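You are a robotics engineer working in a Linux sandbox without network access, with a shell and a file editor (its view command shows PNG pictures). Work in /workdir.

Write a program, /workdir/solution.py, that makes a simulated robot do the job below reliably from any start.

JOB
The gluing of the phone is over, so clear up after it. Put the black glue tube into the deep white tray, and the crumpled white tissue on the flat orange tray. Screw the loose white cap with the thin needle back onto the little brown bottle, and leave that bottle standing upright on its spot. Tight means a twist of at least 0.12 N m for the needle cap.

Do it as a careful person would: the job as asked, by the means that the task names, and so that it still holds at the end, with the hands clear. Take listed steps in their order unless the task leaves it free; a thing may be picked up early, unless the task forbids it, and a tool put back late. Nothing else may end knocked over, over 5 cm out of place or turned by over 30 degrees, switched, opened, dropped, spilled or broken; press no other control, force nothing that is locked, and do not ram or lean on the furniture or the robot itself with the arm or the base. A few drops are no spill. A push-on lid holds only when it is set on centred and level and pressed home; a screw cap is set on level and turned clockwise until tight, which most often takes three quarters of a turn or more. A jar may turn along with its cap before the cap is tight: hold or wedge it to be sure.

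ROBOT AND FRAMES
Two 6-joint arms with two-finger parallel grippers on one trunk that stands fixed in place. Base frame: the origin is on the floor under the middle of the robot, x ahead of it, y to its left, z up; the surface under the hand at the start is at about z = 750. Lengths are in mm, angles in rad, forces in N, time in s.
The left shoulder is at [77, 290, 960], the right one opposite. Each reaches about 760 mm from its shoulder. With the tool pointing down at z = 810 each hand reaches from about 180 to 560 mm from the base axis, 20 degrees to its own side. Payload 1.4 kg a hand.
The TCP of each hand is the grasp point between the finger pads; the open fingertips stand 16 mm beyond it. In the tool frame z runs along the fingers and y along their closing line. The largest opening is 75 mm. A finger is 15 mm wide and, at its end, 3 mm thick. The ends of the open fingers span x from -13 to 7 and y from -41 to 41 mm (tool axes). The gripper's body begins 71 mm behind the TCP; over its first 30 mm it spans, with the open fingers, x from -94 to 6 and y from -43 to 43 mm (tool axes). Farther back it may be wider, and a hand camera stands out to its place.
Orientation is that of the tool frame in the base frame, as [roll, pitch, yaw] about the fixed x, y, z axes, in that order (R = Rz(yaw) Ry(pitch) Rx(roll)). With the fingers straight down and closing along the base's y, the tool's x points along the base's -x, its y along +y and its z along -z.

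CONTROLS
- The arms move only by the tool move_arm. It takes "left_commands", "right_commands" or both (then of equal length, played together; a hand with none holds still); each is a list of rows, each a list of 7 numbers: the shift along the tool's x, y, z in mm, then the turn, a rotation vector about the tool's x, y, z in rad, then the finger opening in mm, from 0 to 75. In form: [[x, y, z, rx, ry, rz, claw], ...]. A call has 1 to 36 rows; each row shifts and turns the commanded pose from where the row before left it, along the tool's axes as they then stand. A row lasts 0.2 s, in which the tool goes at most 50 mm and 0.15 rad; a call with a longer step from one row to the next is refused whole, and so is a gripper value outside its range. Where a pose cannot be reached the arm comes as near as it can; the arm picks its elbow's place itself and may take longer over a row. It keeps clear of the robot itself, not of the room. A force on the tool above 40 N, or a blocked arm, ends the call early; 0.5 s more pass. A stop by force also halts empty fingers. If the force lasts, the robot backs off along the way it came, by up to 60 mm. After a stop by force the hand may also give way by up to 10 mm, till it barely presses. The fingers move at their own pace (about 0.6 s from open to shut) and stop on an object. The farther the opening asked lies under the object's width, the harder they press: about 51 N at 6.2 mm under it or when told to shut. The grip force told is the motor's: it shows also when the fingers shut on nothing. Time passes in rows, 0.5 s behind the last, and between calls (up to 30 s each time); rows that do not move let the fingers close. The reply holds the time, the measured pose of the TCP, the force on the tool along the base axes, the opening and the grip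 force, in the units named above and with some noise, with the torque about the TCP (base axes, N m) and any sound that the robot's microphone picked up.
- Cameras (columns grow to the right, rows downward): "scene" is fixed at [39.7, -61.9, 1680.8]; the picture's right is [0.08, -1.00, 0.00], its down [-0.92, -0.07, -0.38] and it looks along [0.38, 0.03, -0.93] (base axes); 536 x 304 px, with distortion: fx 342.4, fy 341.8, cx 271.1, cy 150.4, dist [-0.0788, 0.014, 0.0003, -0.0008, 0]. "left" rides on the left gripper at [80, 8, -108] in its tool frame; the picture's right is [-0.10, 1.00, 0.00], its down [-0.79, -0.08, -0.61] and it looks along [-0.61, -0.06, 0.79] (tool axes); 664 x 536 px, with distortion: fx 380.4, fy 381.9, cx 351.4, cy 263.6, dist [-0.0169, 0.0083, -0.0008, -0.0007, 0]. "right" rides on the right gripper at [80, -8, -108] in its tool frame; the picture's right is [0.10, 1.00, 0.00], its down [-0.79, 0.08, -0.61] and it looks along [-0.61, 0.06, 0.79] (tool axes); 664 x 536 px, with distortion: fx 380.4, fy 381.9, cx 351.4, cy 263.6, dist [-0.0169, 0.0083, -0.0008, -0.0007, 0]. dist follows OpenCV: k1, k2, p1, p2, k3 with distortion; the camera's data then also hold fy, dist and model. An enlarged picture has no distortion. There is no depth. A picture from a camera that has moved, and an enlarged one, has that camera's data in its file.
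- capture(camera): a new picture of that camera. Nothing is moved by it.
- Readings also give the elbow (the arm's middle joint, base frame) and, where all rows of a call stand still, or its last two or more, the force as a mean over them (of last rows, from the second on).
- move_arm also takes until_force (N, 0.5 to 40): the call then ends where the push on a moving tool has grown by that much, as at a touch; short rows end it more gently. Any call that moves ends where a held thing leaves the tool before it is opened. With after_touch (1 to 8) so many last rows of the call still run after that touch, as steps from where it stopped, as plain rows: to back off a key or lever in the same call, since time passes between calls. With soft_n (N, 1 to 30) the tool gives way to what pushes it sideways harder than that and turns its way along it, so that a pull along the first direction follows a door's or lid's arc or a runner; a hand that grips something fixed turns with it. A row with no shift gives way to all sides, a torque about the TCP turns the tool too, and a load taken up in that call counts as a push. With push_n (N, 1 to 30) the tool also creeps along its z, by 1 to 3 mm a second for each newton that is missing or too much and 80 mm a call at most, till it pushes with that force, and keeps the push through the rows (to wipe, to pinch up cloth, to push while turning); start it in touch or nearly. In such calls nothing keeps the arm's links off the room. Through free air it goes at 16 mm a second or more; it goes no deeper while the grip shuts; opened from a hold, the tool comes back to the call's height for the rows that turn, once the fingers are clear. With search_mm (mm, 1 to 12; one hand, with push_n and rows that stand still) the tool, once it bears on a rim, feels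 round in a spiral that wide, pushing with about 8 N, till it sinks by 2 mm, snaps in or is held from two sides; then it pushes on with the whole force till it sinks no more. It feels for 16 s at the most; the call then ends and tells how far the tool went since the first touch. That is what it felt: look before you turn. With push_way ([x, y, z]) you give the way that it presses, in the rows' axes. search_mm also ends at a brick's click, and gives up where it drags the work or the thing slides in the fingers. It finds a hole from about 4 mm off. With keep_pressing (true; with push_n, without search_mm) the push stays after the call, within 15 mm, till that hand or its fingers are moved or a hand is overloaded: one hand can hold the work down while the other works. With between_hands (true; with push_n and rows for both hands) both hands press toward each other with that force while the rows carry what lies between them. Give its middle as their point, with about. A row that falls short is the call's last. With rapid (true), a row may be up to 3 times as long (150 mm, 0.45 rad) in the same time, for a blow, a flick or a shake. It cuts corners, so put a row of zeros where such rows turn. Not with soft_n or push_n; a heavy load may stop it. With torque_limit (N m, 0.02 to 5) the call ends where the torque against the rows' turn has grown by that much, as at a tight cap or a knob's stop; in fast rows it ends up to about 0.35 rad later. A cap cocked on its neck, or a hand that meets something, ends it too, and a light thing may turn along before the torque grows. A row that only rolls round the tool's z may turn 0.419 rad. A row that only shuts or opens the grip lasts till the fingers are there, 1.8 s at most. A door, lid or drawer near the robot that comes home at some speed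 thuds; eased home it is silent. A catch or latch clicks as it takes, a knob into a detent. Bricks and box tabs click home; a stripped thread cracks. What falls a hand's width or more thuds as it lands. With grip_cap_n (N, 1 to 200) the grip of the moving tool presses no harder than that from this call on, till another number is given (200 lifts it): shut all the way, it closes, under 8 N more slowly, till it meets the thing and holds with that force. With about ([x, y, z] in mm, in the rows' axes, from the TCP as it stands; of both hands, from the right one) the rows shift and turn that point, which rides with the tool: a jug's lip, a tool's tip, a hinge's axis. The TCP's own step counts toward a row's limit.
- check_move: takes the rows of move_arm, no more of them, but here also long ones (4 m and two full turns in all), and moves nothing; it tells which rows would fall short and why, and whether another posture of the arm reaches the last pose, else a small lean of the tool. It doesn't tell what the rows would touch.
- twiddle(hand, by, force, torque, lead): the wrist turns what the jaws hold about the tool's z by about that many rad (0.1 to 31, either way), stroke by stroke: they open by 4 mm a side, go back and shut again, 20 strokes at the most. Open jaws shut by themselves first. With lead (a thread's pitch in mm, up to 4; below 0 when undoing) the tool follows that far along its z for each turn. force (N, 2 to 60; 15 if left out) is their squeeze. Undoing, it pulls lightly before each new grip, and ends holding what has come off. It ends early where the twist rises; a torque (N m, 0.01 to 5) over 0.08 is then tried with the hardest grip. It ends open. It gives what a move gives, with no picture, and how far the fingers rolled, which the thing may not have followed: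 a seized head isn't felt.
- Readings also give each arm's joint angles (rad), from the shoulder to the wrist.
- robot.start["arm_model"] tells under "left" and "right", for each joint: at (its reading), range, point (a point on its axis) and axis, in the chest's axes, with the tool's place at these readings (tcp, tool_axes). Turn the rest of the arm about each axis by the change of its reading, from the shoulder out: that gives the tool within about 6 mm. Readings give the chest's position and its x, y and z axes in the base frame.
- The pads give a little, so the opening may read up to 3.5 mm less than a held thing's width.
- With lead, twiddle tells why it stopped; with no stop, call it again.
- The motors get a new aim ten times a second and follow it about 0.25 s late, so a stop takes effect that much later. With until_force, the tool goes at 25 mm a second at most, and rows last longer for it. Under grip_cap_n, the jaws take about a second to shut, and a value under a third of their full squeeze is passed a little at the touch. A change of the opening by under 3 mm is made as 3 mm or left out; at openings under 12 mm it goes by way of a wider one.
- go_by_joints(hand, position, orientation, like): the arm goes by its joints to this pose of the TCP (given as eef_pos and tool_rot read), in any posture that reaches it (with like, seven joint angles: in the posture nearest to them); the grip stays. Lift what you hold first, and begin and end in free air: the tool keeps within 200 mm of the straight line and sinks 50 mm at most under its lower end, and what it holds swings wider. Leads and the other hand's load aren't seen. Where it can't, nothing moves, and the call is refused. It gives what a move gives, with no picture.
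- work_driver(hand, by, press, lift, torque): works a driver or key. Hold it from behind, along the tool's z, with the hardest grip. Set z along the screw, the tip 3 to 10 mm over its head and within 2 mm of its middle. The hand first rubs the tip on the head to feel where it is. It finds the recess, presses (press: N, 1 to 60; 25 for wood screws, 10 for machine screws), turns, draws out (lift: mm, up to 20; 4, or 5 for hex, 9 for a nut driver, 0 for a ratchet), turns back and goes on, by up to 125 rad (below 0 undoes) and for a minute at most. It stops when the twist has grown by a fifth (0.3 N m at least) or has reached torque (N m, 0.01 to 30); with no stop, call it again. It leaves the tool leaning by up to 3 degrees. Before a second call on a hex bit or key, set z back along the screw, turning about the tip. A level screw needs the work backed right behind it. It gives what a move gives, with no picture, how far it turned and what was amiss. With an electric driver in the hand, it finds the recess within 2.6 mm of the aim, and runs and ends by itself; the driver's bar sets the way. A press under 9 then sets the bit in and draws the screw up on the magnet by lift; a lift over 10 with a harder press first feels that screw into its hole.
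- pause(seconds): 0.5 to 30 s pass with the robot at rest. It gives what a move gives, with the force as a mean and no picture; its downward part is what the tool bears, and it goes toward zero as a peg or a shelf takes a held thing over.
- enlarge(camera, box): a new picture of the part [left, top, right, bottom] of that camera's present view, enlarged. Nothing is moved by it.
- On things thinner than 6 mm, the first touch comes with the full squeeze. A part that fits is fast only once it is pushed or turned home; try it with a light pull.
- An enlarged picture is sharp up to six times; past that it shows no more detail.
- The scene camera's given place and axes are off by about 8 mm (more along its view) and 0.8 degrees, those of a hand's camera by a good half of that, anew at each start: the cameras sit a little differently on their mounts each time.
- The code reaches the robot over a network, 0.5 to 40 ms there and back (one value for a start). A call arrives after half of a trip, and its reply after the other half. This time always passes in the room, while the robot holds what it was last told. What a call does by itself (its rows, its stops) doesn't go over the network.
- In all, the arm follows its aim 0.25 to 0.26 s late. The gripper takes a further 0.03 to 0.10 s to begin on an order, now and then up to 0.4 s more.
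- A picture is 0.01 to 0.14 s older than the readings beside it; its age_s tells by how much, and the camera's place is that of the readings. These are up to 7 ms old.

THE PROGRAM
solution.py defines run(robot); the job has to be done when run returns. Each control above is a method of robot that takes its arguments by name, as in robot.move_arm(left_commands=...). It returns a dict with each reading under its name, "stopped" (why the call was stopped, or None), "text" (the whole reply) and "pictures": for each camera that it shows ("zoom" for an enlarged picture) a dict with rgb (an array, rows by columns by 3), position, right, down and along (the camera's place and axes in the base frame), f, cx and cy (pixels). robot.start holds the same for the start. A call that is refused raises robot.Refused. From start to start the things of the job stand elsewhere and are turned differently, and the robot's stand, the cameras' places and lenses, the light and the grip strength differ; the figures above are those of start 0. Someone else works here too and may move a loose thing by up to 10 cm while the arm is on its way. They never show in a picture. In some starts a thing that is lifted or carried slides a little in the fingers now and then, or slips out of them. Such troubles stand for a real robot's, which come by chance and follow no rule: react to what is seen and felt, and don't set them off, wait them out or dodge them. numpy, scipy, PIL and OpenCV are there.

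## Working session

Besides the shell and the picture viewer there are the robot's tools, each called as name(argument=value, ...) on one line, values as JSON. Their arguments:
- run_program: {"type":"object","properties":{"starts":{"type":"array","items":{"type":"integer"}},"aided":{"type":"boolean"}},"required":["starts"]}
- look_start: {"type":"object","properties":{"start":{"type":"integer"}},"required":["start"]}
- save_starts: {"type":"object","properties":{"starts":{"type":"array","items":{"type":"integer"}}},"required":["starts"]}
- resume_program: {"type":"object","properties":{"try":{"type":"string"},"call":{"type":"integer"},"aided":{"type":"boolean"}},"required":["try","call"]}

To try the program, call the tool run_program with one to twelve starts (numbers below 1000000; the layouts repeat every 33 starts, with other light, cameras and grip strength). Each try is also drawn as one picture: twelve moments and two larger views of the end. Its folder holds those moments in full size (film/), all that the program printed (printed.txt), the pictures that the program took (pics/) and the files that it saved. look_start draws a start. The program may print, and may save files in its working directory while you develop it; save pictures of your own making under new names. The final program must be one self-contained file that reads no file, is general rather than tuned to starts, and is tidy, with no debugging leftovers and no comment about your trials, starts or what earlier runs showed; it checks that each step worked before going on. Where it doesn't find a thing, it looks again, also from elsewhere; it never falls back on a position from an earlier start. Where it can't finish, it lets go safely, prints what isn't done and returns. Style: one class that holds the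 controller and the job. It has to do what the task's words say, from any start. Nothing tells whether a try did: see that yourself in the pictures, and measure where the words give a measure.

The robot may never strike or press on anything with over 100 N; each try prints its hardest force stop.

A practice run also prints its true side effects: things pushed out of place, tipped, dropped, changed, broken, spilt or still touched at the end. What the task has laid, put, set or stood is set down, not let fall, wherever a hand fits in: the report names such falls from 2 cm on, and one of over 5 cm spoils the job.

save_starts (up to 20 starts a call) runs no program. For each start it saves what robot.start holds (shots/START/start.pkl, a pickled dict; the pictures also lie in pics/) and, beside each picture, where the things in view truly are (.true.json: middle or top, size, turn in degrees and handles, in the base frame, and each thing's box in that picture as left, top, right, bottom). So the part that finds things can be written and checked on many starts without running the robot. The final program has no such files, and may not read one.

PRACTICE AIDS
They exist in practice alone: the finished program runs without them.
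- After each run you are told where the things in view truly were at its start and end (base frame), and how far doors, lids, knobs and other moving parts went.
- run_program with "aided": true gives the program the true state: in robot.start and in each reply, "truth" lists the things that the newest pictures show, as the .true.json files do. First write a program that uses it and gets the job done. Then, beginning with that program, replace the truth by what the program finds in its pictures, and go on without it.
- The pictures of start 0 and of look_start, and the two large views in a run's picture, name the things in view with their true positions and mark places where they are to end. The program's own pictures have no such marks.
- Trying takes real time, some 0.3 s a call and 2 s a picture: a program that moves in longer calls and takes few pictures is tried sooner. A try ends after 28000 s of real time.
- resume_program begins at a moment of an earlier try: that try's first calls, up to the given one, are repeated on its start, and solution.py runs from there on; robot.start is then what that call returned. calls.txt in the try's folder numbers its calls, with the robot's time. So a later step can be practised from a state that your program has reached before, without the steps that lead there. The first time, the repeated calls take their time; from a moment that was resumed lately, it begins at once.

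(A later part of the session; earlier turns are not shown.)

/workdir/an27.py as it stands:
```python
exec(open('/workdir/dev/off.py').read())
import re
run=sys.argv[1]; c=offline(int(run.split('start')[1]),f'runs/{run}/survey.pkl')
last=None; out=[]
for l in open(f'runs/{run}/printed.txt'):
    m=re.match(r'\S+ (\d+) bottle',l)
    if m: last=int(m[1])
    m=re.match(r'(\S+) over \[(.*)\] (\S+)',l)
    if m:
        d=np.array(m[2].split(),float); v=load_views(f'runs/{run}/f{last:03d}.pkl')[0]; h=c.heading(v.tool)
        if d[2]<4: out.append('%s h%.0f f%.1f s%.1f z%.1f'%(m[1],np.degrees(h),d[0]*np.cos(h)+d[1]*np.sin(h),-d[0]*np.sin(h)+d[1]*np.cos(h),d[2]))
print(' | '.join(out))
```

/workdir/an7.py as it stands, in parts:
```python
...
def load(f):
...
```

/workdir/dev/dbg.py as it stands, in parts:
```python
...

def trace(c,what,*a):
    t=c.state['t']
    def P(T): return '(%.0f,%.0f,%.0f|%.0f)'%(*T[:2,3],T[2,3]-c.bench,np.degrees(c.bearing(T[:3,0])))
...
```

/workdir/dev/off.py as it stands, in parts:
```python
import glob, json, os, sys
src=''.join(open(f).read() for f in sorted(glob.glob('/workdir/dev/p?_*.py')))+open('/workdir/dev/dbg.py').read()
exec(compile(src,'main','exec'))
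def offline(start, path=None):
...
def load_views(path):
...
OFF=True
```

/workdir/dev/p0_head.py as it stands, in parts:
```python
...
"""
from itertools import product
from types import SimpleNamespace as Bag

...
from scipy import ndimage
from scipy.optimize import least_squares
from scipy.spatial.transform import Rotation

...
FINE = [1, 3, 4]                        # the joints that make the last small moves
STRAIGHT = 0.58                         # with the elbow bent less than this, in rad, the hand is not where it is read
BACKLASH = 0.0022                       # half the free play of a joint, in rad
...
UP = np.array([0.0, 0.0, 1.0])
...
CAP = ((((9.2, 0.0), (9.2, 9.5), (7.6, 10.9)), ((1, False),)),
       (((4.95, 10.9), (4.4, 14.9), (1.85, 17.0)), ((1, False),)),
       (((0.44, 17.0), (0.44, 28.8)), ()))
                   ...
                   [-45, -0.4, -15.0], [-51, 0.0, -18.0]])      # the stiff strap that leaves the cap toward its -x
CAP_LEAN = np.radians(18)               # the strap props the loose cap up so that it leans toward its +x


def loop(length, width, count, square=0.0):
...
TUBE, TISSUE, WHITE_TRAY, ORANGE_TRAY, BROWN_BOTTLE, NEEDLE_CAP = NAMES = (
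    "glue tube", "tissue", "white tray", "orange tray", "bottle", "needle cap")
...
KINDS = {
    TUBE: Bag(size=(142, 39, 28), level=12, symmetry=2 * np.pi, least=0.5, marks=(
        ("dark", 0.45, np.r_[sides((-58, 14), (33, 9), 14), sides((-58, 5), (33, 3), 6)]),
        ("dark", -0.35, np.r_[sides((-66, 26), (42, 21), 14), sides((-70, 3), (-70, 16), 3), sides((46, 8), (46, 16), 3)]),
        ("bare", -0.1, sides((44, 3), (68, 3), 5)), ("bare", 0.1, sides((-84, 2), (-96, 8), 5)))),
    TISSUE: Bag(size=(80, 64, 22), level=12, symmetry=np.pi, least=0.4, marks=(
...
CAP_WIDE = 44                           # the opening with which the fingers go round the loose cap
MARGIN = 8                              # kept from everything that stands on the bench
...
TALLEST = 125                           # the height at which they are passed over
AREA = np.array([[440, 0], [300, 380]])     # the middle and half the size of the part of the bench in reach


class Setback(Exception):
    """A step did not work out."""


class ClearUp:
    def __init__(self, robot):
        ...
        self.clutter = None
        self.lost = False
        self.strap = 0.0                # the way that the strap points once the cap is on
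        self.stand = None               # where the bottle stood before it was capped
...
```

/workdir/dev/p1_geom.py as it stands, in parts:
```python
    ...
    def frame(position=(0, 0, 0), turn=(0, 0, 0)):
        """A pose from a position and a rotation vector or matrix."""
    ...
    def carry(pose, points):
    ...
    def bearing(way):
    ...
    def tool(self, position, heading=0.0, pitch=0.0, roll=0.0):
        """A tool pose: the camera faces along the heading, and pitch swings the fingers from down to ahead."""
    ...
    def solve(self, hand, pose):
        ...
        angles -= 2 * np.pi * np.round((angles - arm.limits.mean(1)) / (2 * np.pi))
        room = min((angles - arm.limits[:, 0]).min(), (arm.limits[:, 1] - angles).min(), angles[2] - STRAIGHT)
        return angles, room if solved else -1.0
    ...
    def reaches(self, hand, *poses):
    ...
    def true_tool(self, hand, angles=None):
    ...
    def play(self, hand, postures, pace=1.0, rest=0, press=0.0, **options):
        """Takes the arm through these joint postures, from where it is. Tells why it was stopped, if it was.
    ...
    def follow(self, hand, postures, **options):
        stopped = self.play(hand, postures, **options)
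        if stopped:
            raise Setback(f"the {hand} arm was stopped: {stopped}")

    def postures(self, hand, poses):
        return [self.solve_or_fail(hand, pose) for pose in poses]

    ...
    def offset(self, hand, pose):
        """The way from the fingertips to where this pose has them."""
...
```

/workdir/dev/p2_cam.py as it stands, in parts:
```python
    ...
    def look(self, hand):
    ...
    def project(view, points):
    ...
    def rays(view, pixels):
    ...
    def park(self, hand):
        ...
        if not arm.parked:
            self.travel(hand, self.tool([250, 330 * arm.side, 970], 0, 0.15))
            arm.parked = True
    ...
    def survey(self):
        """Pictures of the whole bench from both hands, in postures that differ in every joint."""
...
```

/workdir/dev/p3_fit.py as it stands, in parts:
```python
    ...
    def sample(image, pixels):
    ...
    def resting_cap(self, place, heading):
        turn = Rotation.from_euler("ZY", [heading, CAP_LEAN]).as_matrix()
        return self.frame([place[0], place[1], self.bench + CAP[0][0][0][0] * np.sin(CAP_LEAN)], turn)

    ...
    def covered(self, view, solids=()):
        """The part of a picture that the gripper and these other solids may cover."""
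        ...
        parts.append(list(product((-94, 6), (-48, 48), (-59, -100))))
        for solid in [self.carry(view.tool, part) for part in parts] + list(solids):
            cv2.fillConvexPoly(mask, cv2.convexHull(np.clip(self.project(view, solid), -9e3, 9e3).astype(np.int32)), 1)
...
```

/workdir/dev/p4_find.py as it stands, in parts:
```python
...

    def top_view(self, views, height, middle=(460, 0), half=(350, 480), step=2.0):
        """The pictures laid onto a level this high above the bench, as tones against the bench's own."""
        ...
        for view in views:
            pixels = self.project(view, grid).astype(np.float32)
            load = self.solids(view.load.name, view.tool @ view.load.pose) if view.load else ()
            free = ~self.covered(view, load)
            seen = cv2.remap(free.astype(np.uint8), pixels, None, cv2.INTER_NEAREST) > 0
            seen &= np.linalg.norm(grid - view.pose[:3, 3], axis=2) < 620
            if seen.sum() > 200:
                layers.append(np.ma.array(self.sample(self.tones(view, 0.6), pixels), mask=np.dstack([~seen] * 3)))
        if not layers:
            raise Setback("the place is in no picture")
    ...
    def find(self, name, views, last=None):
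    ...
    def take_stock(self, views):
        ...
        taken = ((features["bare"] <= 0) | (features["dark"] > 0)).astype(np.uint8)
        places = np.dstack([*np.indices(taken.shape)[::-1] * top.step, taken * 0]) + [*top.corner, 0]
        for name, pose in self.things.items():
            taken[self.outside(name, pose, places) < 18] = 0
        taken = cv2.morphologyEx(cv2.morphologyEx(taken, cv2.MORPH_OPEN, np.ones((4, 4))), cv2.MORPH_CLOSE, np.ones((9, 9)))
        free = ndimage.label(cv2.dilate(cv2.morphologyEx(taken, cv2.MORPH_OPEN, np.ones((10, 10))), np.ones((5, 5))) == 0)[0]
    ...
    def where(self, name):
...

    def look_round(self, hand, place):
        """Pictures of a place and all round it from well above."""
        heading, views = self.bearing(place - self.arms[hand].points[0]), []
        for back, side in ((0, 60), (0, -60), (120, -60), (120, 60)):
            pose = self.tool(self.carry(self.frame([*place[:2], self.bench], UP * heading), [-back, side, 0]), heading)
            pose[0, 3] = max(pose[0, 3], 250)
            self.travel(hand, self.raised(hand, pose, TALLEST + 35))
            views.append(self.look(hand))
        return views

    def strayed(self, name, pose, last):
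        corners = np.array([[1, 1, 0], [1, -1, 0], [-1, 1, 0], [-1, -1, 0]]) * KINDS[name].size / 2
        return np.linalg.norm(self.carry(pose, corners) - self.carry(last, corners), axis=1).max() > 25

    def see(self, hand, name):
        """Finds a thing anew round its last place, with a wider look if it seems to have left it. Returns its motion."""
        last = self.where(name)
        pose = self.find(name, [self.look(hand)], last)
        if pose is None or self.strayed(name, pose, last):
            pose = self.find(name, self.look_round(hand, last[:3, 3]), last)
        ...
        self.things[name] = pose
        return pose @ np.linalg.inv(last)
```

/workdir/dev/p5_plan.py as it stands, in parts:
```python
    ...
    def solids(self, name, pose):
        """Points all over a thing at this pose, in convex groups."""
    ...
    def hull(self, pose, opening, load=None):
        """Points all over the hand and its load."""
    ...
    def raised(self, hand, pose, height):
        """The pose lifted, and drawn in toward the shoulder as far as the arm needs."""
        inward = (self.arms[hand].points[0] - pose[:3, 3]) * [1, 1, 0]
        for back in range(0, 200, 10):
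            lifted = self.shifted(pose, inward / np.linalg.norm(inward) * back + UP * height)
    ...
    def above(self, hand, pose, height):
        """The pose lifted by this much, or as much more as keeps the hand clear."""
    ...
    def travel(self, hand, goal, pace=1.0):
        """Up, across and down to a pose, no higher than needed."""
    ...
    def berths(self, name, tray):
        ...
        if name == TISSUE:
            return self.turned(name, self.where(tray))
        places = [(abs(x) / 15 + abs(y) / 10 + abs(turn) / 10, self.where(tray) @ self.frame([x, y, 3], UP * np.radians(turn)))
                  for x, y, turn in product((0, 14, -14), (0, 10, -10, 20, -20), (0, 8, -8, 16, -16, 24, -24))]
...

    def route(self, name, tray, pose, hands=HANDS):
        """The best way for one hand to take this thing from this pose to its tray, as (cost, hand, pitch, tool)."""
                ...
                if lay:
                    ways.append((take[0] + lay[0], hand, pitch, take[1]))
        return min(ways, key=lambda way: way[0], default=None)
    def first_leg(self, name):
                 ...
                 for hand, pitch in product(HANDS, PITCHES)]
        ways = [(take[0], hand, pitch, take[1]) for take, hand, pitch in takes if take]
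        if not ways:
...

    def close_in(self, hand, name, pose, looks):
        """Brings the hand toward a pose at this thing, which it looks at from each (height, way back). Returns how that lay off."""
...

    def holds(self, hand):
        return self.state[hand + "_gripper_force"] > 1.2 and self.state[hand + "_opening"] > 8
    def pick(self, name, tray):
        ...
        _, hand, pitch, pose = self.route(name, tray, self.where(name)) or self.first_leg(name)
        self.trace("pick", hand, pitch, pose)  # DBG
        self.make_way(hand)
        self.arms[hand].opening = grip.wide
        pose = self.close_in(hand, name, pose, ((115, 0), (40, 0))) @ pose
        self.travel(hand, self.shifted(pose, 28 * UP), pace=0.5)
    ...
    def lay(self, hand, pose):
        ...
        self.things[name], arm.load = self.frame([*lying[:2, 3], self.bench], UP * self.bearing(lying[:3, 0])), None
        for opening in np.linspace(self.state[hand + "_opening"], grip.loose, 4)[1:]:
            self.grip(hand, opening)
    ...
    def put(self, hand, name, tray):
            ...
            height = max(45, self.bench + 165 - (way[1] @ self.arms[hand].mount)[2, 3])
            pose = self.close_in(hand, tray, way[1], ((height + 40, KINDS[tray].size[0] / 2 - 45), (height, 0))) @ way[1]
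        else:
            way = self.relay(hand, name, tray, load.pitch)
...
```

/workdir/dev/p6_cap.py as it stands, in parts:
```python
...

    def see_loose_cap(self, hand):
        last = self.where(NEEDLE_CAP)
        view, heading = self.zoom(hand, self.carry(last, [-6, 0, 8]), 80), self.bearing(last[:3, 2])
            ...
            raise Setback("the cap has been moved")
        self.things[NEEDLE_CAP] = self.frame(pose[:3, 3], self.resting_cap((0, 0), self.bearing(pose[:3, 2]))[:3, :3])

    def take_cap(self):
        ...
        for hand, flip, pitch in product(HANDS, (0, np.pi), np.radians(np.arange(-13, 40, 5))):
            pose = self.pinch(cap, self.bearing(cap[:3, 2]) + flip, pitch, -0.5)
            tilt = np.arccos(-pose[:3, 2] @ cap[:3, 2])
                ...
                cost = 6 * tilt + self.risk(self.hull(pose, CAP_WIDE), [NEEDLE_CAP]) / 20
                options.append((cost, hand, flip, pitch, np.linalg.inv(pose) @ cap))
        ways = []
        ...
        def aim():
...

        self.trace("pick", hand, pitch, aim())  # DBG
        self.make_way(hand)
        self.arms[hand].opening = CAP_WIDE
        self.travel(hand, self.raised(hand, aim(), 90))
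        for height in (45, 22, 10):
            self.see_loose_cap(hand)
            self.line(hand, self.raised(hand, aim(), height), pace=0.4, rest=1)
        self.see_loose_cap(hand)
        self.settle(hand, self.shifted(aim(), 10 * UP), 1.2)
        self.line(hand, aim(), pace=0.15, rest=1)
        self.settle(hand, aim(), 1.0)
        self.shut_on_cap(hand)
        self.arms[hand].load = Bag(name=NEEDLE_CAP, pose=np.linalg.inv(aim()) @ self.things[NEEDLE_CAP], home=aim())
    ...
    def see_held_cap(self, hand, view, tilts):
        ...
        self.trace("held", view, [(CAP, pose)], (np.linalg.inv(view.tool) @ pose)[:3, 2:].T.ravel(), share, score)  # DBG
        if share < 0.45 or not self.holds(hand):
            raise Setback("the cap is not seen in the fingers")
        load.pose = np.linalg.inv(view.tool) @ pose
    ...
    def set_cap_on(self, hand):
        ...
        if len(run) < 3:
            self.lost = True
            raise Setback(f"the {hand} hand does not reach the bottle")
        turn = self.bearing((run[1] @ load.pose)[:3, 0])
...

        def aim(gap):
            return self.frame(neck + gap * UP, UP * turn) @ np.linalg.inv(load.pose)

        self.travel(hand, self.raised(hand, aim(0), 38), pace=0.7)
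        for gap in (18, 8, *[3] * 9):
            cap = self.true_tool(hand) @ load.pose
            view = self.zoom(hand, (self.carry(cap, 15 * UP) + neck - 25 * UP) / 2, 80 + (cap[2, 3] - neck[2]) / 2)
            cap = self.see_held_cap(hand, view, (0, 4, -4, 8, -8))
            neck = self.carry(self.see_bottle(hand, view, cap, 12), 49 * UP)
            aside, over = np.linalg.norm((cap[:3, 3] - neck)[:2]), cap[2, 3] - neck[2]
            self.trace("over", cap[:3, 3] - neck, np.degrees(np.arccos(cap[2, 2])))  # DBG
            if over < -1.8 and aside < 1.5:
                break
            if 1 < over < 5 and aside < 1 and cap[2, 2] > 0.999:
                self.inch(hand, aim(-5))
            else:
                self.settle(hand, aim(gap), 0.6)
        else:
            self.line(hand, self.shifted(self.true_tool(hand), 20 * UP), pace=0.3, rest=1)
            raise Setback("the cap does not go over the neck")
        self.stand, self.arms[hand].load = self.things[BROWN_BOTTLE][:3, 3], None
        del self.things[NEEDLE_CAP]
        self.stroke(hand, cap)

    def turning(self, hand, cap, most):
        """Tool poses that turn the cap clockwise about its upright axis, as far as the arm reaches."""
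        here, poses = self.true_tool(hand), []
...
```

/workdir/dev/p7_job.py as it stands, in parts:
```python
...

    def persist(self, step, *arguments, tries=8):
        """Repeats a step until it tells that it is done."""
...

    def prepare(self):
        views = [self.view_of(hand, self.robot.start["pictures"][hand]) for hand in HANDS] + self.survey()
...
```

```bash
cd /workdir; python - <<'EOF'
exec(open('dev/sub.py').read())
sub('p0_head.py',("STRAIGHT = 0.58 ","STRAIGHT = 0.55 "),
 ('''class Setback(Exception):
    """A step did not work out."""
''','''class Setback(Exception):
    """A step did not work out."""
'''),
 ("        self.lost = False\n","        self.lost = False               # a thing is missing, so that a new survey is due\n        self.tried = Counter()          # how often each way of taking a thing has been tried\n"),
 ("from itertools import product\n","from collections import Counter\nfrom itertools import product\n"),
 ("from scipy.optimize import least_squares\n",""))
sub('p1_geom.py',("angles[2] - STRAIGHT)","(angles[2] - STRAIGHT) / 2)"),
 ('''        stopped = self.play(hand, postures, **options)
        if stopped:
            raise Setback(f"the {hand} arm was stopped: {stopped}")
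''','''        stopped = self.play(hand, postures, **options)
        if stopped:
            raise Setback(f"the {hand} arm was stopped: {stopped}")
        if postures and np.linalg.norm(self.offset(hand, self.true_tool(hand, postures[-1]))) > 18:
            raise Setback(f"the {hand} arm fell short")
'''))
sub('p2_cam.py',("self.tool([250, 330 * arm.side, 970], 0, 0.15)","self.tool([220, 410 * arm.side, 985], 0.6 * arm.side, 0.15)"))
sub('p3_fit.py',('''        for solid in [self.carry(view.tool, part) for part in parts] + list(solids):''','''        for solid in [self.carry(view.tool, part) for part in parts] + list(solids):'''))
sub('p4_find.py',
 ('''            load = self.solids(view.load.name, view.tool @ view.load.pose) if view.load else ()
            free = ~self.covered(view, load)
            seen = cv2.remap(free.astype(np.uint8), pixels, None, cv2.INTER_NEAREST) > 0
            seen &= np.linalg.norm(grid - view.pose[:3, 3], axis=2) < 620
            if seen.sum() > 200:
                layers.append(np.ma.array(self.sample(self.tones(view, 0.6), pixels), mask=np.dstack([~seen] * 3)))
''','''            seen = self.shows(view, grid)
            if seen.sum() > 200:
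                tones = self.sample(self.tones(view, 0.6), self.project(view, grid))
                layers.append(np.ma.array(tones, mask=np.dstack([~seen] * 3)))
'''),
 ("            pixels = self.project(view, grid).astype(np.float32)\n",""),
 ('''    def top_view(self''','''    def shows(self, view, grid):
        """Which points of this grid are near enough in the picture, and not behind the gripper or its load."""
        free = ~self.covered(view, self.solids(view.load.name, view.tool @ view.load.pose) if view.load else ())
        seen = cv2.remap(free.astype(np.uint8), self.project(view, grid).astype(np.float32), None, cv2.INTER_NEAREST)
        return (seen > 0) & (np.linalg.norm(grid - view.pose[:3, 3], axis=2) < 620)

    def top_view(self'''),
 ("+ [*top.corner, 0]","+ [*top.corner, self.bench]"))
cut('p4_find.py',"    def look_round(","    def strayed(",'''    def look_round(self, hand, place):
        """Pictures of a place and all round it from well above, with the fingers pointing at it."""
        heading, views = self.bearing(place - self.arms[hand].points[0]), []
        for ahead, aside in ((20, 70), (20, -70), (-90, -70), (-90, 70)):
            target = self.carry(self.frame([*place[:2], self.bench], UP * heading), [ahead, aside, 0])
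            target[0] = max(target[0], 250)
            poses = [self.tool(target, heading, pitch) @ self.frame([0, 0, -(TALLEST + 35) / np.cos(pitch)])
                     for pitch in np.radians(np.arange(0, 51, 10))]
            self.travel(hand, self.above(hand, next((pose for pose in poses if self.reaches(hand, pose)), poses[-1]), 0))
            views.append(self.look(hand))
        return views

''')
sub('p4_find.py',('''        last = self.where(name)
        pose = self.find(name, [self.look(hand)], last)
''','''        last, view, kind = self.where(name), self.look(hand), KINDS[name]
        marks = self.carry(last, np.insert(kind.marks[0][2], 2, kind.level, axis=1))
        self.trace("shown", name, self.shows(view, marks[None]).mean())  # DBG
        pose = self.find(name, [view], last) if self.shows(view, marks[None]).mean() > 0.4 else None
'''))
sub('p5_plan.py',("for back in range(0, 200, 10):","for back in range(0, 300, 10):"))
EOF
cat > an29.py <<'EOF'
exec(open('/workdir/dev/off.py').read())
for run in sys.argv[1:]:
    c=offline(int(run.split('start')[1]),f'runs/{run}/survey.pkl'); out=[]
    for f in sorted(glob.glob(f'runs/{run}/look*.pkl'))[:30]:
        v=load_views(f)[0]; _,_,c.bench,things,_=pickle.load(open(f,'rb'))
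        n=min((n for n in things if not (v.load and v.load.name==n)),key=lambda n:np.linalg.norm(things[n][:2,3]-v.tool[:2,3])); k=KINDS[n]
        out.append('%s %s%s z%.0f %.2f'%(f[-6:-4],n,'+' if v.load else '',v.tool[2,3]-c.bench,c.shows(v,c.carry(things[n],np.insert(k.marks[0][2],2,k.level,axis=1))[None]).mean()))
    print(run,' | '.join(out))
EOF
python an29.py 033_start1 033_start3 033_start2
```

```text
033_start1 01 glue tube z133 1.00 | 02 glue tube z58 1.00 | 03 white tray+ z105 0.47 | 04 white tray+ z68 0.41 | 05 white tray z130 0.57 | 06 white tray z130 0.57 | 07 tissue z135 1.00 | 08 tissue z73 1.00 | 09 orange tray+ z103 0.35 | 10 orange tray+ z165 0.60 | 11 orange tray+ z160 0.70 | 12 orange tray+ z157 0.40 | 13 orange tray+ z162 0.45 | 14 orange tray+ z63 0.35 | 15 orange tray+ z160 0.60 | 16 orange tray+ z162 0.72 | 17 orange tray+ z156 0.40 | 18 orange tray+ z160 0.45 | 19 tissue z137 1.00 | 20 tissue z137 1.00
033_start3 01 glue tube z140 1.00 | 02 orange tray z155 0.50 | 03 orange tray z155 0.53 | 04 orange tray z168 1.00 | 05 orange tray z160 1.00 | 06 glue tube z60 1.00 | 07 glue tube z116 1.00 | 08 glue tube z135 0.30 | 09 glue tube z58 1.00 | 10 white tray+ z167 0.22 | 11 white tray+ z119 0.27 | 12 white tray+ z157 0.23 | 13 white tray+ z165 0.23 | 14 white tray+ z166 0.22 | 15 white tray+ z166 0.22 | 16 white tray+ z166 0.22 | 17 white tray+ z167 0.23 | 18 tissue z135 1.00 | 19 tissue z155 1.00 | 20 orange tray z156 0.57 | 21 orange tray z163 0.50 | 22 tissue z160 1.00 | 23 tissue z57 1.00 | 24 tissue z130 1.00 | 25 tissue z66 1.00 | 26 orange tray+ z158 0.50 | 27 orange tray+ z89 0.35 | 28 tissue z137 0.86 | 29 orange tray z137 0.65
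033_start2 01 glue tube z137 1.00 | 02 glue tube z55 1.00 | 03 white tray+ z108 0.30 | 04 white tray+ z64 0.41 | 05 glue tube z141 1.00 | 06 glue tube z141 1.00 | 07 tissue z145 1.00 | 08 tissue z135 1.00 | 09 tissue z136 1.00 | 10 tissue z73 1.00 | 11 orange tray+ z147 0.53 | 12 orange tray+ z65 0.55 | 13 orange tray z135 0.95 | 14 orange tray z135 0.95 | 15 bottle+ z131 1.00 | 16 bottle+ z162 1.00 | 17 bottle+ z161 1.00 | 18 tissue+ z160 1.00 | 19 tissue+ z163 1.00 | 20 needle cap z225 0.00 | 21 glue tube z228 0.20 | 22 glue tube z198 1.00 | 23 glue tube z237 1.00 | 24 glue tube z198 0.85 | 25 needle cap z203 0.00 | 26 needle cap z213 1.00 | 27 needle cap z186 1.00 | 28 glue tube z234 1.00 | 29 tissue z225 1.00 | 30 bottle z228 0.00
```

```bash
cd /workdir; grep -E "see|Setback|put" runs/033_start1/printed.txt | cut -c1-120 | head -24; python an23.py 033_start1 9 10 14
```

```text
80.6 see glue tube 0.92 (320,118,0|149) d [3. 1.]
82.5 see glue tube 0.89 (320,118,0|150) d [0. 0.]
92.4 put 0.9 (519,36,21|h82 p0 r0)
98.1 see white tray 0.70 (519,31,0|90) d [ 0. -3.]
101.0 see white tray 0.55 (522,30,0|90) d [ 3. -2.]
114.4 see glue tube 0.84 (523,26,0|-98) d [-0. -3.]
114.4 see white tray 0.65 (523,30,0|88) d [ 1. -0.]
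120.4 see tissue 0.79 (262,242,0|37) d [-0.  1.]
122.3 see tissue 0.78 (261,242,0|41) d [-0. -0.]
134.2 put 0.0 (215,-75,18|h-12 p-0 r0)
137.7 see orange tray 0.57 (244,-61,0|-12) d [30. 14.]
147.5 see orange tray 0.83 (214,-73,0|-10) d [1. 2.]
151.6 see orange tray 0.55 (238,-95,0|-10) d [ 24. -22.]
161.8 see orange tray 0.83 (214,-74,0|-10) d [ 0. -1.]
177.7 see tissue 0.52 (216,-78,0|-11) d [3. 0.]
177.7 see orange tray 0.53 (216,-76,0|-9) d [ 1. -2.]
```

View /workdir/s.png

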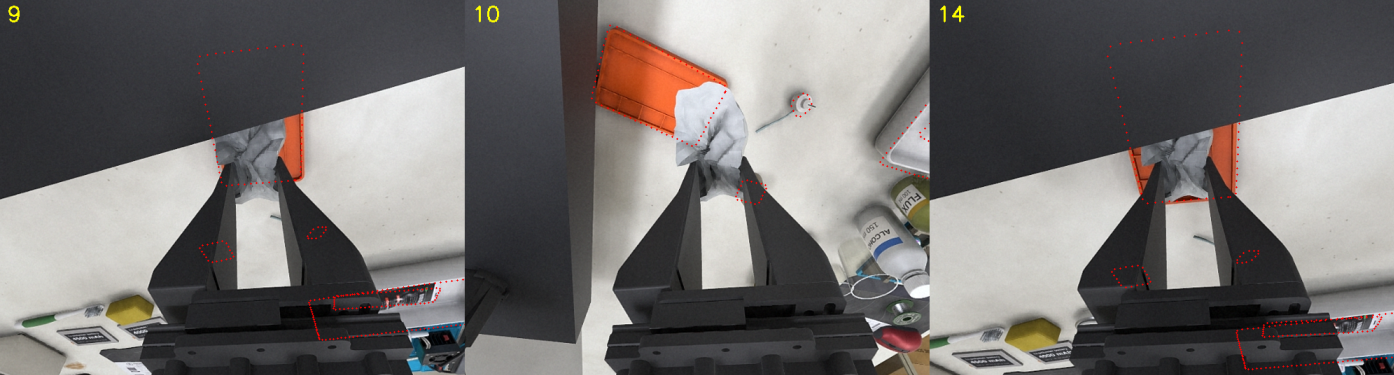

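```bash
cd /workdir; cat > an30.py <<'EOF'
exec(open('/workdir/dev/off.py').read())
run='033_start1'; c=offline(1,f'runs/{run}/survey.pkl')
V={n:load_views(f'runs/{run}/look{n:02d}.pkl')[0] for n in (9,10,14)}
def ray(n,p):
    v=V[n]; r=c.rays(v,np.array(p)/.7); e=v.pose[:3,3]; return e,r
for n,ps in ((9,[(0,196),(465,67)]),(14,[(0,197),(463,88)]),(10,[(131,0),(126,300)]),(10,[(92,0),(107,342)])):
    for p in ps:
        e,r=ray(n,p); print(n,p,e.round(),'dx/dz %.3f'%(r[0]/r[2]),[(z,(e+r*(z-e[2])/r[2])[:2].round().tolist()) for z in (890,870,850,830,800,750)])
print(pickle.load(open(f'runs/{run}/start.pkl','rb')).keys())
EOF
python an30.py
```

```text
9 (0, 196) [116. -51. 958.] dx/dz -0.443 [(890, [147.0, -149.0]), (870, [155.0, -178.0]), (850, [164.0, -206.0]), (830, [173.0, -235.0]), (800, [187.0, -279.0]), (750, [209.0, -351.0])]
9 (465, 67) [116. -51. 958.] dx/dz -0.472 [(890, [149.0, -7.0]), (870, [158.0, 6.0]), (850, [167.0, 19.0]), (830, [177.0, 32.0]), (800, [191.0, 52.0]), (750, [215.0, 84.0])]
14 (0, 197) [132. -53. 918.] dx/dz -0.478 [(890, [146.0, -93.0]), (870, [155.0, -122.0]), (850, [165.0, -150.0]), (830, [175.0, -178.0]), (800, [189.0, -220.0]), (750, [213.0, -291.0])]
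14 (463, 88) [132. -53. 918.] dx/dz -0.522 [(890, [147.0, -34.0]), (870, [158.0, -21.0]), (850, [168.0, -7.0]), (830, [178.0, 6.0]), (800, [194.0, 26.0]), (750, [220.0, 60.0])]
10 (131, 0) [ 239.   27. 1020.] dx/dz 0.330 [(890, [196.0, 8.0]), (870, [190.0, 5.0]), (850, [183.0, 2.0]), (830, [177.0, -1.0]), (800, [167.0, -5.0]), (750, [150.0, -13.0])]
10 (126, 300) [ 239.   27. 1020.] dx/dz 0.329 [(890, [196.0, -228.0]), (870, [190.0, -268.0]), (850, [183.0, -307.0]), (830, [177.0, -346.0]), (800, [167.0, -405.0]), (750, [150.0, -503.0])]
10 (92, 0) [ 239.   27. 1020.] dx/dz 0.446 [(890, [181.0, 3.0]), (870, [172.0, -0.0]), (850, [163.0, -4.0]), (830, [154.0, -7.0]), (800, [141.0, -13.0]), (750, [119.0, -22.0])]
10 (107, 342) [ 239.   27. 1020.] dx/dz 0.481 [(890, [177.0, -326.0]), (870, [167.0, -381.0]), (850, [157.0, -435.0]), (830, [148.0, -489.0]), (800, [133.0, -570.0]), (750, [109.0, -706.0])]
dict_keys(['stopped', 'text', 't', 'left_eef_pos', 'left_tool_rot', 'left_ft_force', 'left_torque', 'left_opening', 'left_gripper_force', 'left_joint angles', 'left_elbow', 'right_eef_pos', 'right_tool_rot', 'right_ft_force', 'right_torque', 'right_opening', 'right_gripper_force', 'right_joint angles', 'right_elbow', 'chest position', 'chest axes', 'truth', 'pictures', 'arm_model'])
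```

```bash
cd /workdir; python - <<'EOF'
exec(open('dev/sub.py').read())
sub('p0_head.py',("AREA = np.array(","PLATE = Bag(front=166, low=788, high=858)   # the slab that the arms stand on, which overhangs the bench\nAREA = np.array("),
 ("CAP_LEAN = np.radians(18)               # the strap props the loose cap up so that it leans toward its +x\n",
  "CAP_LEAN = np.radians(18)               # the strap props the loose cap up so that it leans toward its +x\nCAP_RISE = 9.2 * np.sin(CAP_LEAN)       # which lifts the middle of its foot by this much\n"),
 ('''    """A step did not work out."""
''','''    """A step did not work out."""


class BadHold(Setback):
    """What a hand holds has to be laid down and taken anew."""
'''))
sub('p3_fit.py',("self.bench + CAP[0][0][0][0] * np.sin(CAP_LEAN)]","self.bench + CAP_RISE]"))
cut('p4_find.py',"    def shows(","    def top_view(",'''    def shows(self, view, grid):
        """Which points of this grid are near enough in the picture, and not behind the robot or the hand's load."""
        free = ~self.covered(view, self.solids(view.load.name, view.tool @ view.load.pose) if view.load else ())
        seen = cv2.remap(free.astype(np.uint8), self.project(view, grid).astype(np.float32), None, cv2.INTER_NEAREST) > 0
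        eye = view.pose[:3, 3]
        for level in (PLATE.low, PLATE.high):
            seen &= eye[0] + (grid[..., 0] - eye[0]) * max(eye[2] - level, 0) / (eye[2] - grid[..., 2]) > PLATE.front
        return seen & (np.linalg.norm(grid - eye, axis=2) < 620)

''')
sub('p4_find.py',('''        self.trace("shown", name, self.shows(view, marks[None]).mean())  # DBG\n''',''),("marks[None]).mean() > 0.4","marks[None]).mean() > 0.3"))
sub('p5_plan.py',('''        for name, pose in self.things.items():
            if name not in skip:
''','''        heights = np.where(points[:, 0] < PLATE.front + MARGIN, PLATE.high + MARGIN - self.bench, heights)
        for name, pose in self.things.items():
            if name not in skip:
'''),
('''        heights = np.where(points[:, 0] < PLATE.front + MARGIN, PLATE.high + MARGIN - self.bench, heights)
''','''        over = (points[:, 0] < PLATE.front + MARGIN) & (points[:, 2] > PLATE.low - MARGIN)
        heights = np.where(over, PLATE.high + MARGIN - self.bench, heights * (points[:, 0] > PLATE.front + 20))
'''),
("            return self.turned(name, self.where(tray))\n",
 "            return [(cost + abs(x) / 8, pose) for x in (0, 14, -14)\n                    for cost, pose in self.turned(name, self.where(tray) @ self.frame([x, 0, 0]))]\n"),
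("                    ways.append((take[0] + lay[0], hand, pitch, take[1]))","                    ways.append((take[0] + lay[0] + self.stale(name, hand, pitch), hand, pitch, take[1]))"),
("ways = [(take[0], hand, pitch, take[1]) for take, hand, pitch in takes if take]","ways = [(take[0] + self.stale(name, hand, pitch), hand, pitch, take[1]) for take, hand, pitch in takes if take]"),
('''    def route(self''','''    def stale(self, name, hand, pitch):
        """A cost on ways that have been tried before, so that a new try differs from the last."""
        return self.tried[name, hand] + 2 * self.tried[name, hand, pitch]

    def route(self'''),
('''        self.trace("pick", hand, pitch, pose)  # DBG
''','''        self.trace("pick", hand, pitch, pose)  # DBG
        self.tried.update([(name, hand), (name, hand, pitch)])
'''),
("pose = self.close_in(hand, name, pose, ((115, 0), (40, 0))) @ pose","pose = self.close_in(hand, name, pose, (115, 40))"),
('''            pose = self.close_in(hand, tray, way[1], ((height + 40, KINDS[tray].size[0] / 2 - 45), (height, 0))) @ way[1]
''','''            pose = self.close_in(hand, tray, way[1], [height])
'''))
cut('p5_plan.py',"    def close_in(","    def holds(",'''    def close_in(self, hand, name, pose, heights):
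        """Brings the hand toward a pose at this thing, which it looks at from each height. Returns the pose, corrected."""
        for height in heights:
            last = self.where(name)
            self.travel(hand, self.above(hand, pose, height))
            self.see(hand, name)
            if self.strayed(name, self.things[name], last):
                raise Setback(f"the {name} has been moved")
            pose = self.things[name] @ np.linalg.inv(last) @ pose
        return pose

''')
sub('p4_find.py',(" with a wider look if it seems to have left it. Returns its motion."," with a wider look if it is hidden or seems to have left it."),("        return pose @ np.linalg.inv(last)\n",""))
sub('p6_cap.py',
("                options.append((cost, hand, flip, pitch, np.linalg.inv(pose) @ cap))","                options.append((cost + self.stale(NEEDLE_CAP, hand, pitch), hand, flip, pitch, np.linalg.inv(pose) @ cap))"),
("pitch, -0.5)","pitch, -1.2)"),
('''        self.trace("pick", hand, pitch, aim())  # DBG
''','''        self.trace("pick", hand, pitch, aim())  # DBG
        self.tried.update([(NEEDLE_CAP, hand), (NEEDLE_CAP, hand, pitch)])
'''),
('''        for height in (45, 22, 10):
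            self.see_loose_cap(hand)
            self.line(hand, self.raised(hand, aim(), height), pace=0.4, rest=1)
        self.see_loose_cap(hand)
        self.settle(hand, self.shifted(aim(), 10 * UP), 1.2)
        self.line(hand, aim(), pace=0.15, rest=1)
        self.settle(hand, aim(), 1.0)
''','''        for height, pace in ((45, 0.4), (18, 0.4), (2, 0.2)):
            self.see_loose_cap(hand)
            self.line(hand, self.raised(hand, aim(), height), pace=pace, rest=1)
        self.touch(hand)
        level = self.hull(self.true_tool(hand), CAP_WIDE)[:12, 2].min() + CAP_RISE
        self.line(hand, self.shifted(self.true_tool(hand), 4 * UP), pace=0.15, rest=1)
        self.see_loose_cap(hand, level)
        self.settle(hand, aim(), 0.6)
        self.trace("aim", self.offset(hand, aim()), level - self.bench)  # DBG
'''),
('''    def see_loose_cap(self, hand):
        last''','''    def see_loose_cap(self, hand, level=None):
        """Finds the cap anew from near by, at this level if that is known."""
        last'''),
('''        self.things[NEEDLE_CAP] = self.frame(pose[:3, 3], self.resting_cap''','''        place = self.on_level(view, self.project(view, pose[:3, 3]), level or pose[2, 3])
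        self.things[NEEDLE_CAP] = self.frame(place, self.resting_cap'''),
('''        if share < 0.45 or not self.holds(hand):
            raise Setback("the cap is not seen in the fingers")''','''        if share < 0.6 or not self.holds(hand):
            raise BadHold("the cap is not seen to sit well in the fingers")'''),
('''            self.lost = True
            raise Setback(f"the {hand} hand does not reach the bottle")''','''            raise BadHold(f"the {hand} hand does not reach the bottle")'''))
cut('p6_cap.py',"        def aim(gap):","        self.stand, self.arms",'''        def aim(gap):
            return self.frame(neck + shifts[0] + gap * UP, UP * turn) @ np.linalg.inv(load.pose)

        # The picture tells least about the way along its view, so that is where the neck is sought after a miss.
        shifts = list(np.outer([0, 0, -1.1, 1.1, -2, 2], np.cross(run[1][:3, 1], UP)))
        self.travel(hand, self.raised(hand, aim(0), 38), pace=0.7)
        for gap in (18, 8, *[2.5] * 22):
            cap = self.true_tool(hand) @ load.pose
            view = self.zoom(hand, (self.carry(cap, 15 * UP) + neck - 25 * UP) / 2, 80 + (cap[2, 3] - neck[2]) / 2)
            cap = self.see_held_cap(hand, view, (0, 4, -4, 8, -8))
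            neck = self.carry(self.see_bottle(hand, view, cap, 12), 49 * UP)
            aside, over = np.linalg.norm((cap[:3, 3] - neck - shifts[0])[:2]), cap[2, 3] - neck[2]
            self.trace("over", cap[:3, 3] - neck, np.degrees(np.arccos(cap[2, 2])))  # DBG
            if over < -1.6 and aside < 4:
                break
            if over < 0.8:
                self.inch(hand, self.shifted(self.true_tool(hand), 4 * UP))
                shifts = shifts[1:] + shifts[:1] if aside < 1 else shifts
            if 0.8 < over < 4.5 and aside < 0.9 and cap[2, 2] > 0.999:
                self.inch(hand, aim(-5))
            else:
                self.settle(hand, aim(gap), 0.5)
        else:
            self.line(hand, self.shifted(self.true_tool(hand), 20 * UP), pace=0.3, rest=1)
            raise BadHold("the cap does not go over the neck")
''')
cut('p7_job.py',"    def persist(","    def prepare(",'''    def persist(self, step, *arguments, tries=9):
        """Repeats a step until it tells that it is done. After every third setback it starts afresh with empty hands."""
        trouble = None
        for count in range(tries):
            try:
                if trouble:
                    self.recover(isinstance(trouble, BadHold) or count % 3 == 0)
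                trouble = None
                if step(*arguments):
                    return True
            except (Setback, self.robot.Refused) as setback:
                print(f"Setback: {setback}")
                trouble = setback
        return False

''')
sub('p5_plan.py',('''        for opening in np.linspace(self.state''','''        self.strap = self.bearing(-lying[:3, 0])
        for opening in np.linspace(self.state'''))
s=open('dev/dbg.py').read()
s=s.replace("def trace(c,what,*a):\n","_print=print\ndef print(*a,**k):\n    if OFF or not TOFILE or str(a[0]).startswith(('Setback','Not done','Done')): _print(*a,**k)\n    if not OFF:\n        with open('log.txt','a') as f: _print(*a,file=f,**k)\nTOFILE=True\ndef trace(c,what,*a):\n")
open('dev/dbg.py','w').write(s)
EOF
sed -i 's/printed.txt/log.txt/' rep.py an27.py; dev/mk.sh main.py; python -c "import ast;ast.parse(open('solution.py').read())"; python an18.py 3 22 2 14 1
```

```text
3
0.0 bench 744.0 {'glue tube': '(575,153,0|98)', 'tissue': '(620,282,0|1)', 'white tray': '(645,-20,0|43)', 'orange tray': '(429,205,0|67)', 'bottle': '(334,-142,0|0)', 'needle cap': '(494,11,3|10)'}
10.2s
0.0 pick left (575,155,18|h-262 p0 r0)
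0.0 relay 8.7 (471,91,18|h44 p0 r0)
0.0 pick right (468,88,19|h44 p38 r0)
0.0 put 4.8 (632,-31,22|h35 p38 r0)
  15.1s
0.0 pick left (619,282,19|h16 p20 r-0)
0.0 put 9.2 (428,205,19|h37 p20 r0)
  0.4s
22
0.0 bench 744.0 {'glue tube': '(571,130,0|96)', 'tissue': '(618,257,0|-1)', 'white tray': '(654,-64,0|45)', 'orange tray': '(309,64,0|76)', 'bottle': '(440,-73,0|-0)', 'needle cap': '(488,-8,3|6)'}
11.1s
0.0 pick left (570,132,18|h-264 p0 r0)
0.0 relay 9.5 (529,119,18|h-138 p0 r0)
0.0 pick right (528,118,19|h42 p38 r0)
0.0 put 6.4 (641,-75,22|h21 p38 r0)
  10.4s
0.0 pick left (617,257,19|h14 p20 r-0)
0.0 put 8.7 (308,64,19|h46 p20 r-0)
  0.4s
2
0.0 bench 744.0 {'glue tube': '(311,66,0|146)', 'tissue': '(255,190,0|34)', 'white tray': '(514,-20,0|90)', 'orange tray': '(237,-203,0|64)', 'bottle': '(390,-206,0|-0)', 'needle cap': '(347,-99,3|54)'}
11.1s
0.0 pick right (310,67,18|h-214 p0 r0)
0.0 put 0.9 (515,-21,21|h-82 p0 r0)
  1.0s
0.0 pick left (256,191,18|h34 p0 r0)
0.0 put 0.2 (238,-201,18|h49 p0 r0)
  0.2s
14
0.0 bench 744.0 {'glue tube': '(319,119,0|146)', 'tissue': '(263,241,0|32)', 'white tray': '(520,38,0|-89)', 'orange tray': '(261,-155,0|8)', 'bottle': '(411,5,0|-1)', 'needle cap': '(362,-45,3|54)'}
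10.4s
0.0 pick left (321,118,18|h-34 p0 r0)
0.0 put 0.0 (520,40,21|h-269 p0 r0)
  0.3s
0.0 pick left (265,242,18|h47 p0 r0)
0.0 put 0.0 (263,-155,18|h8 p0 r0)
  0.1s
1
0.0 bench 744.0 {'glue tube': '(318,117,0|147)', 'tissue': '(263,240,0|34)', 'white tray': '(518,34,0|90)', 'orange tray': '(213,-76,0|-12)', 'bottle': '(344,-161,0|-1)', 'needle cap': '(354,-48,3|57)'}
11.3s
0.0 pick left (319,116,18|h-33 p0 r0)
0.0 put 0.9 (519,36,21|h82 p0 r0)
  0.7s
0.0 pick left (265,241,18|h34 p0 r0)
0.0 put 0.0 (215,-76,18|h-12 p-0 r0)
  0.1s
```

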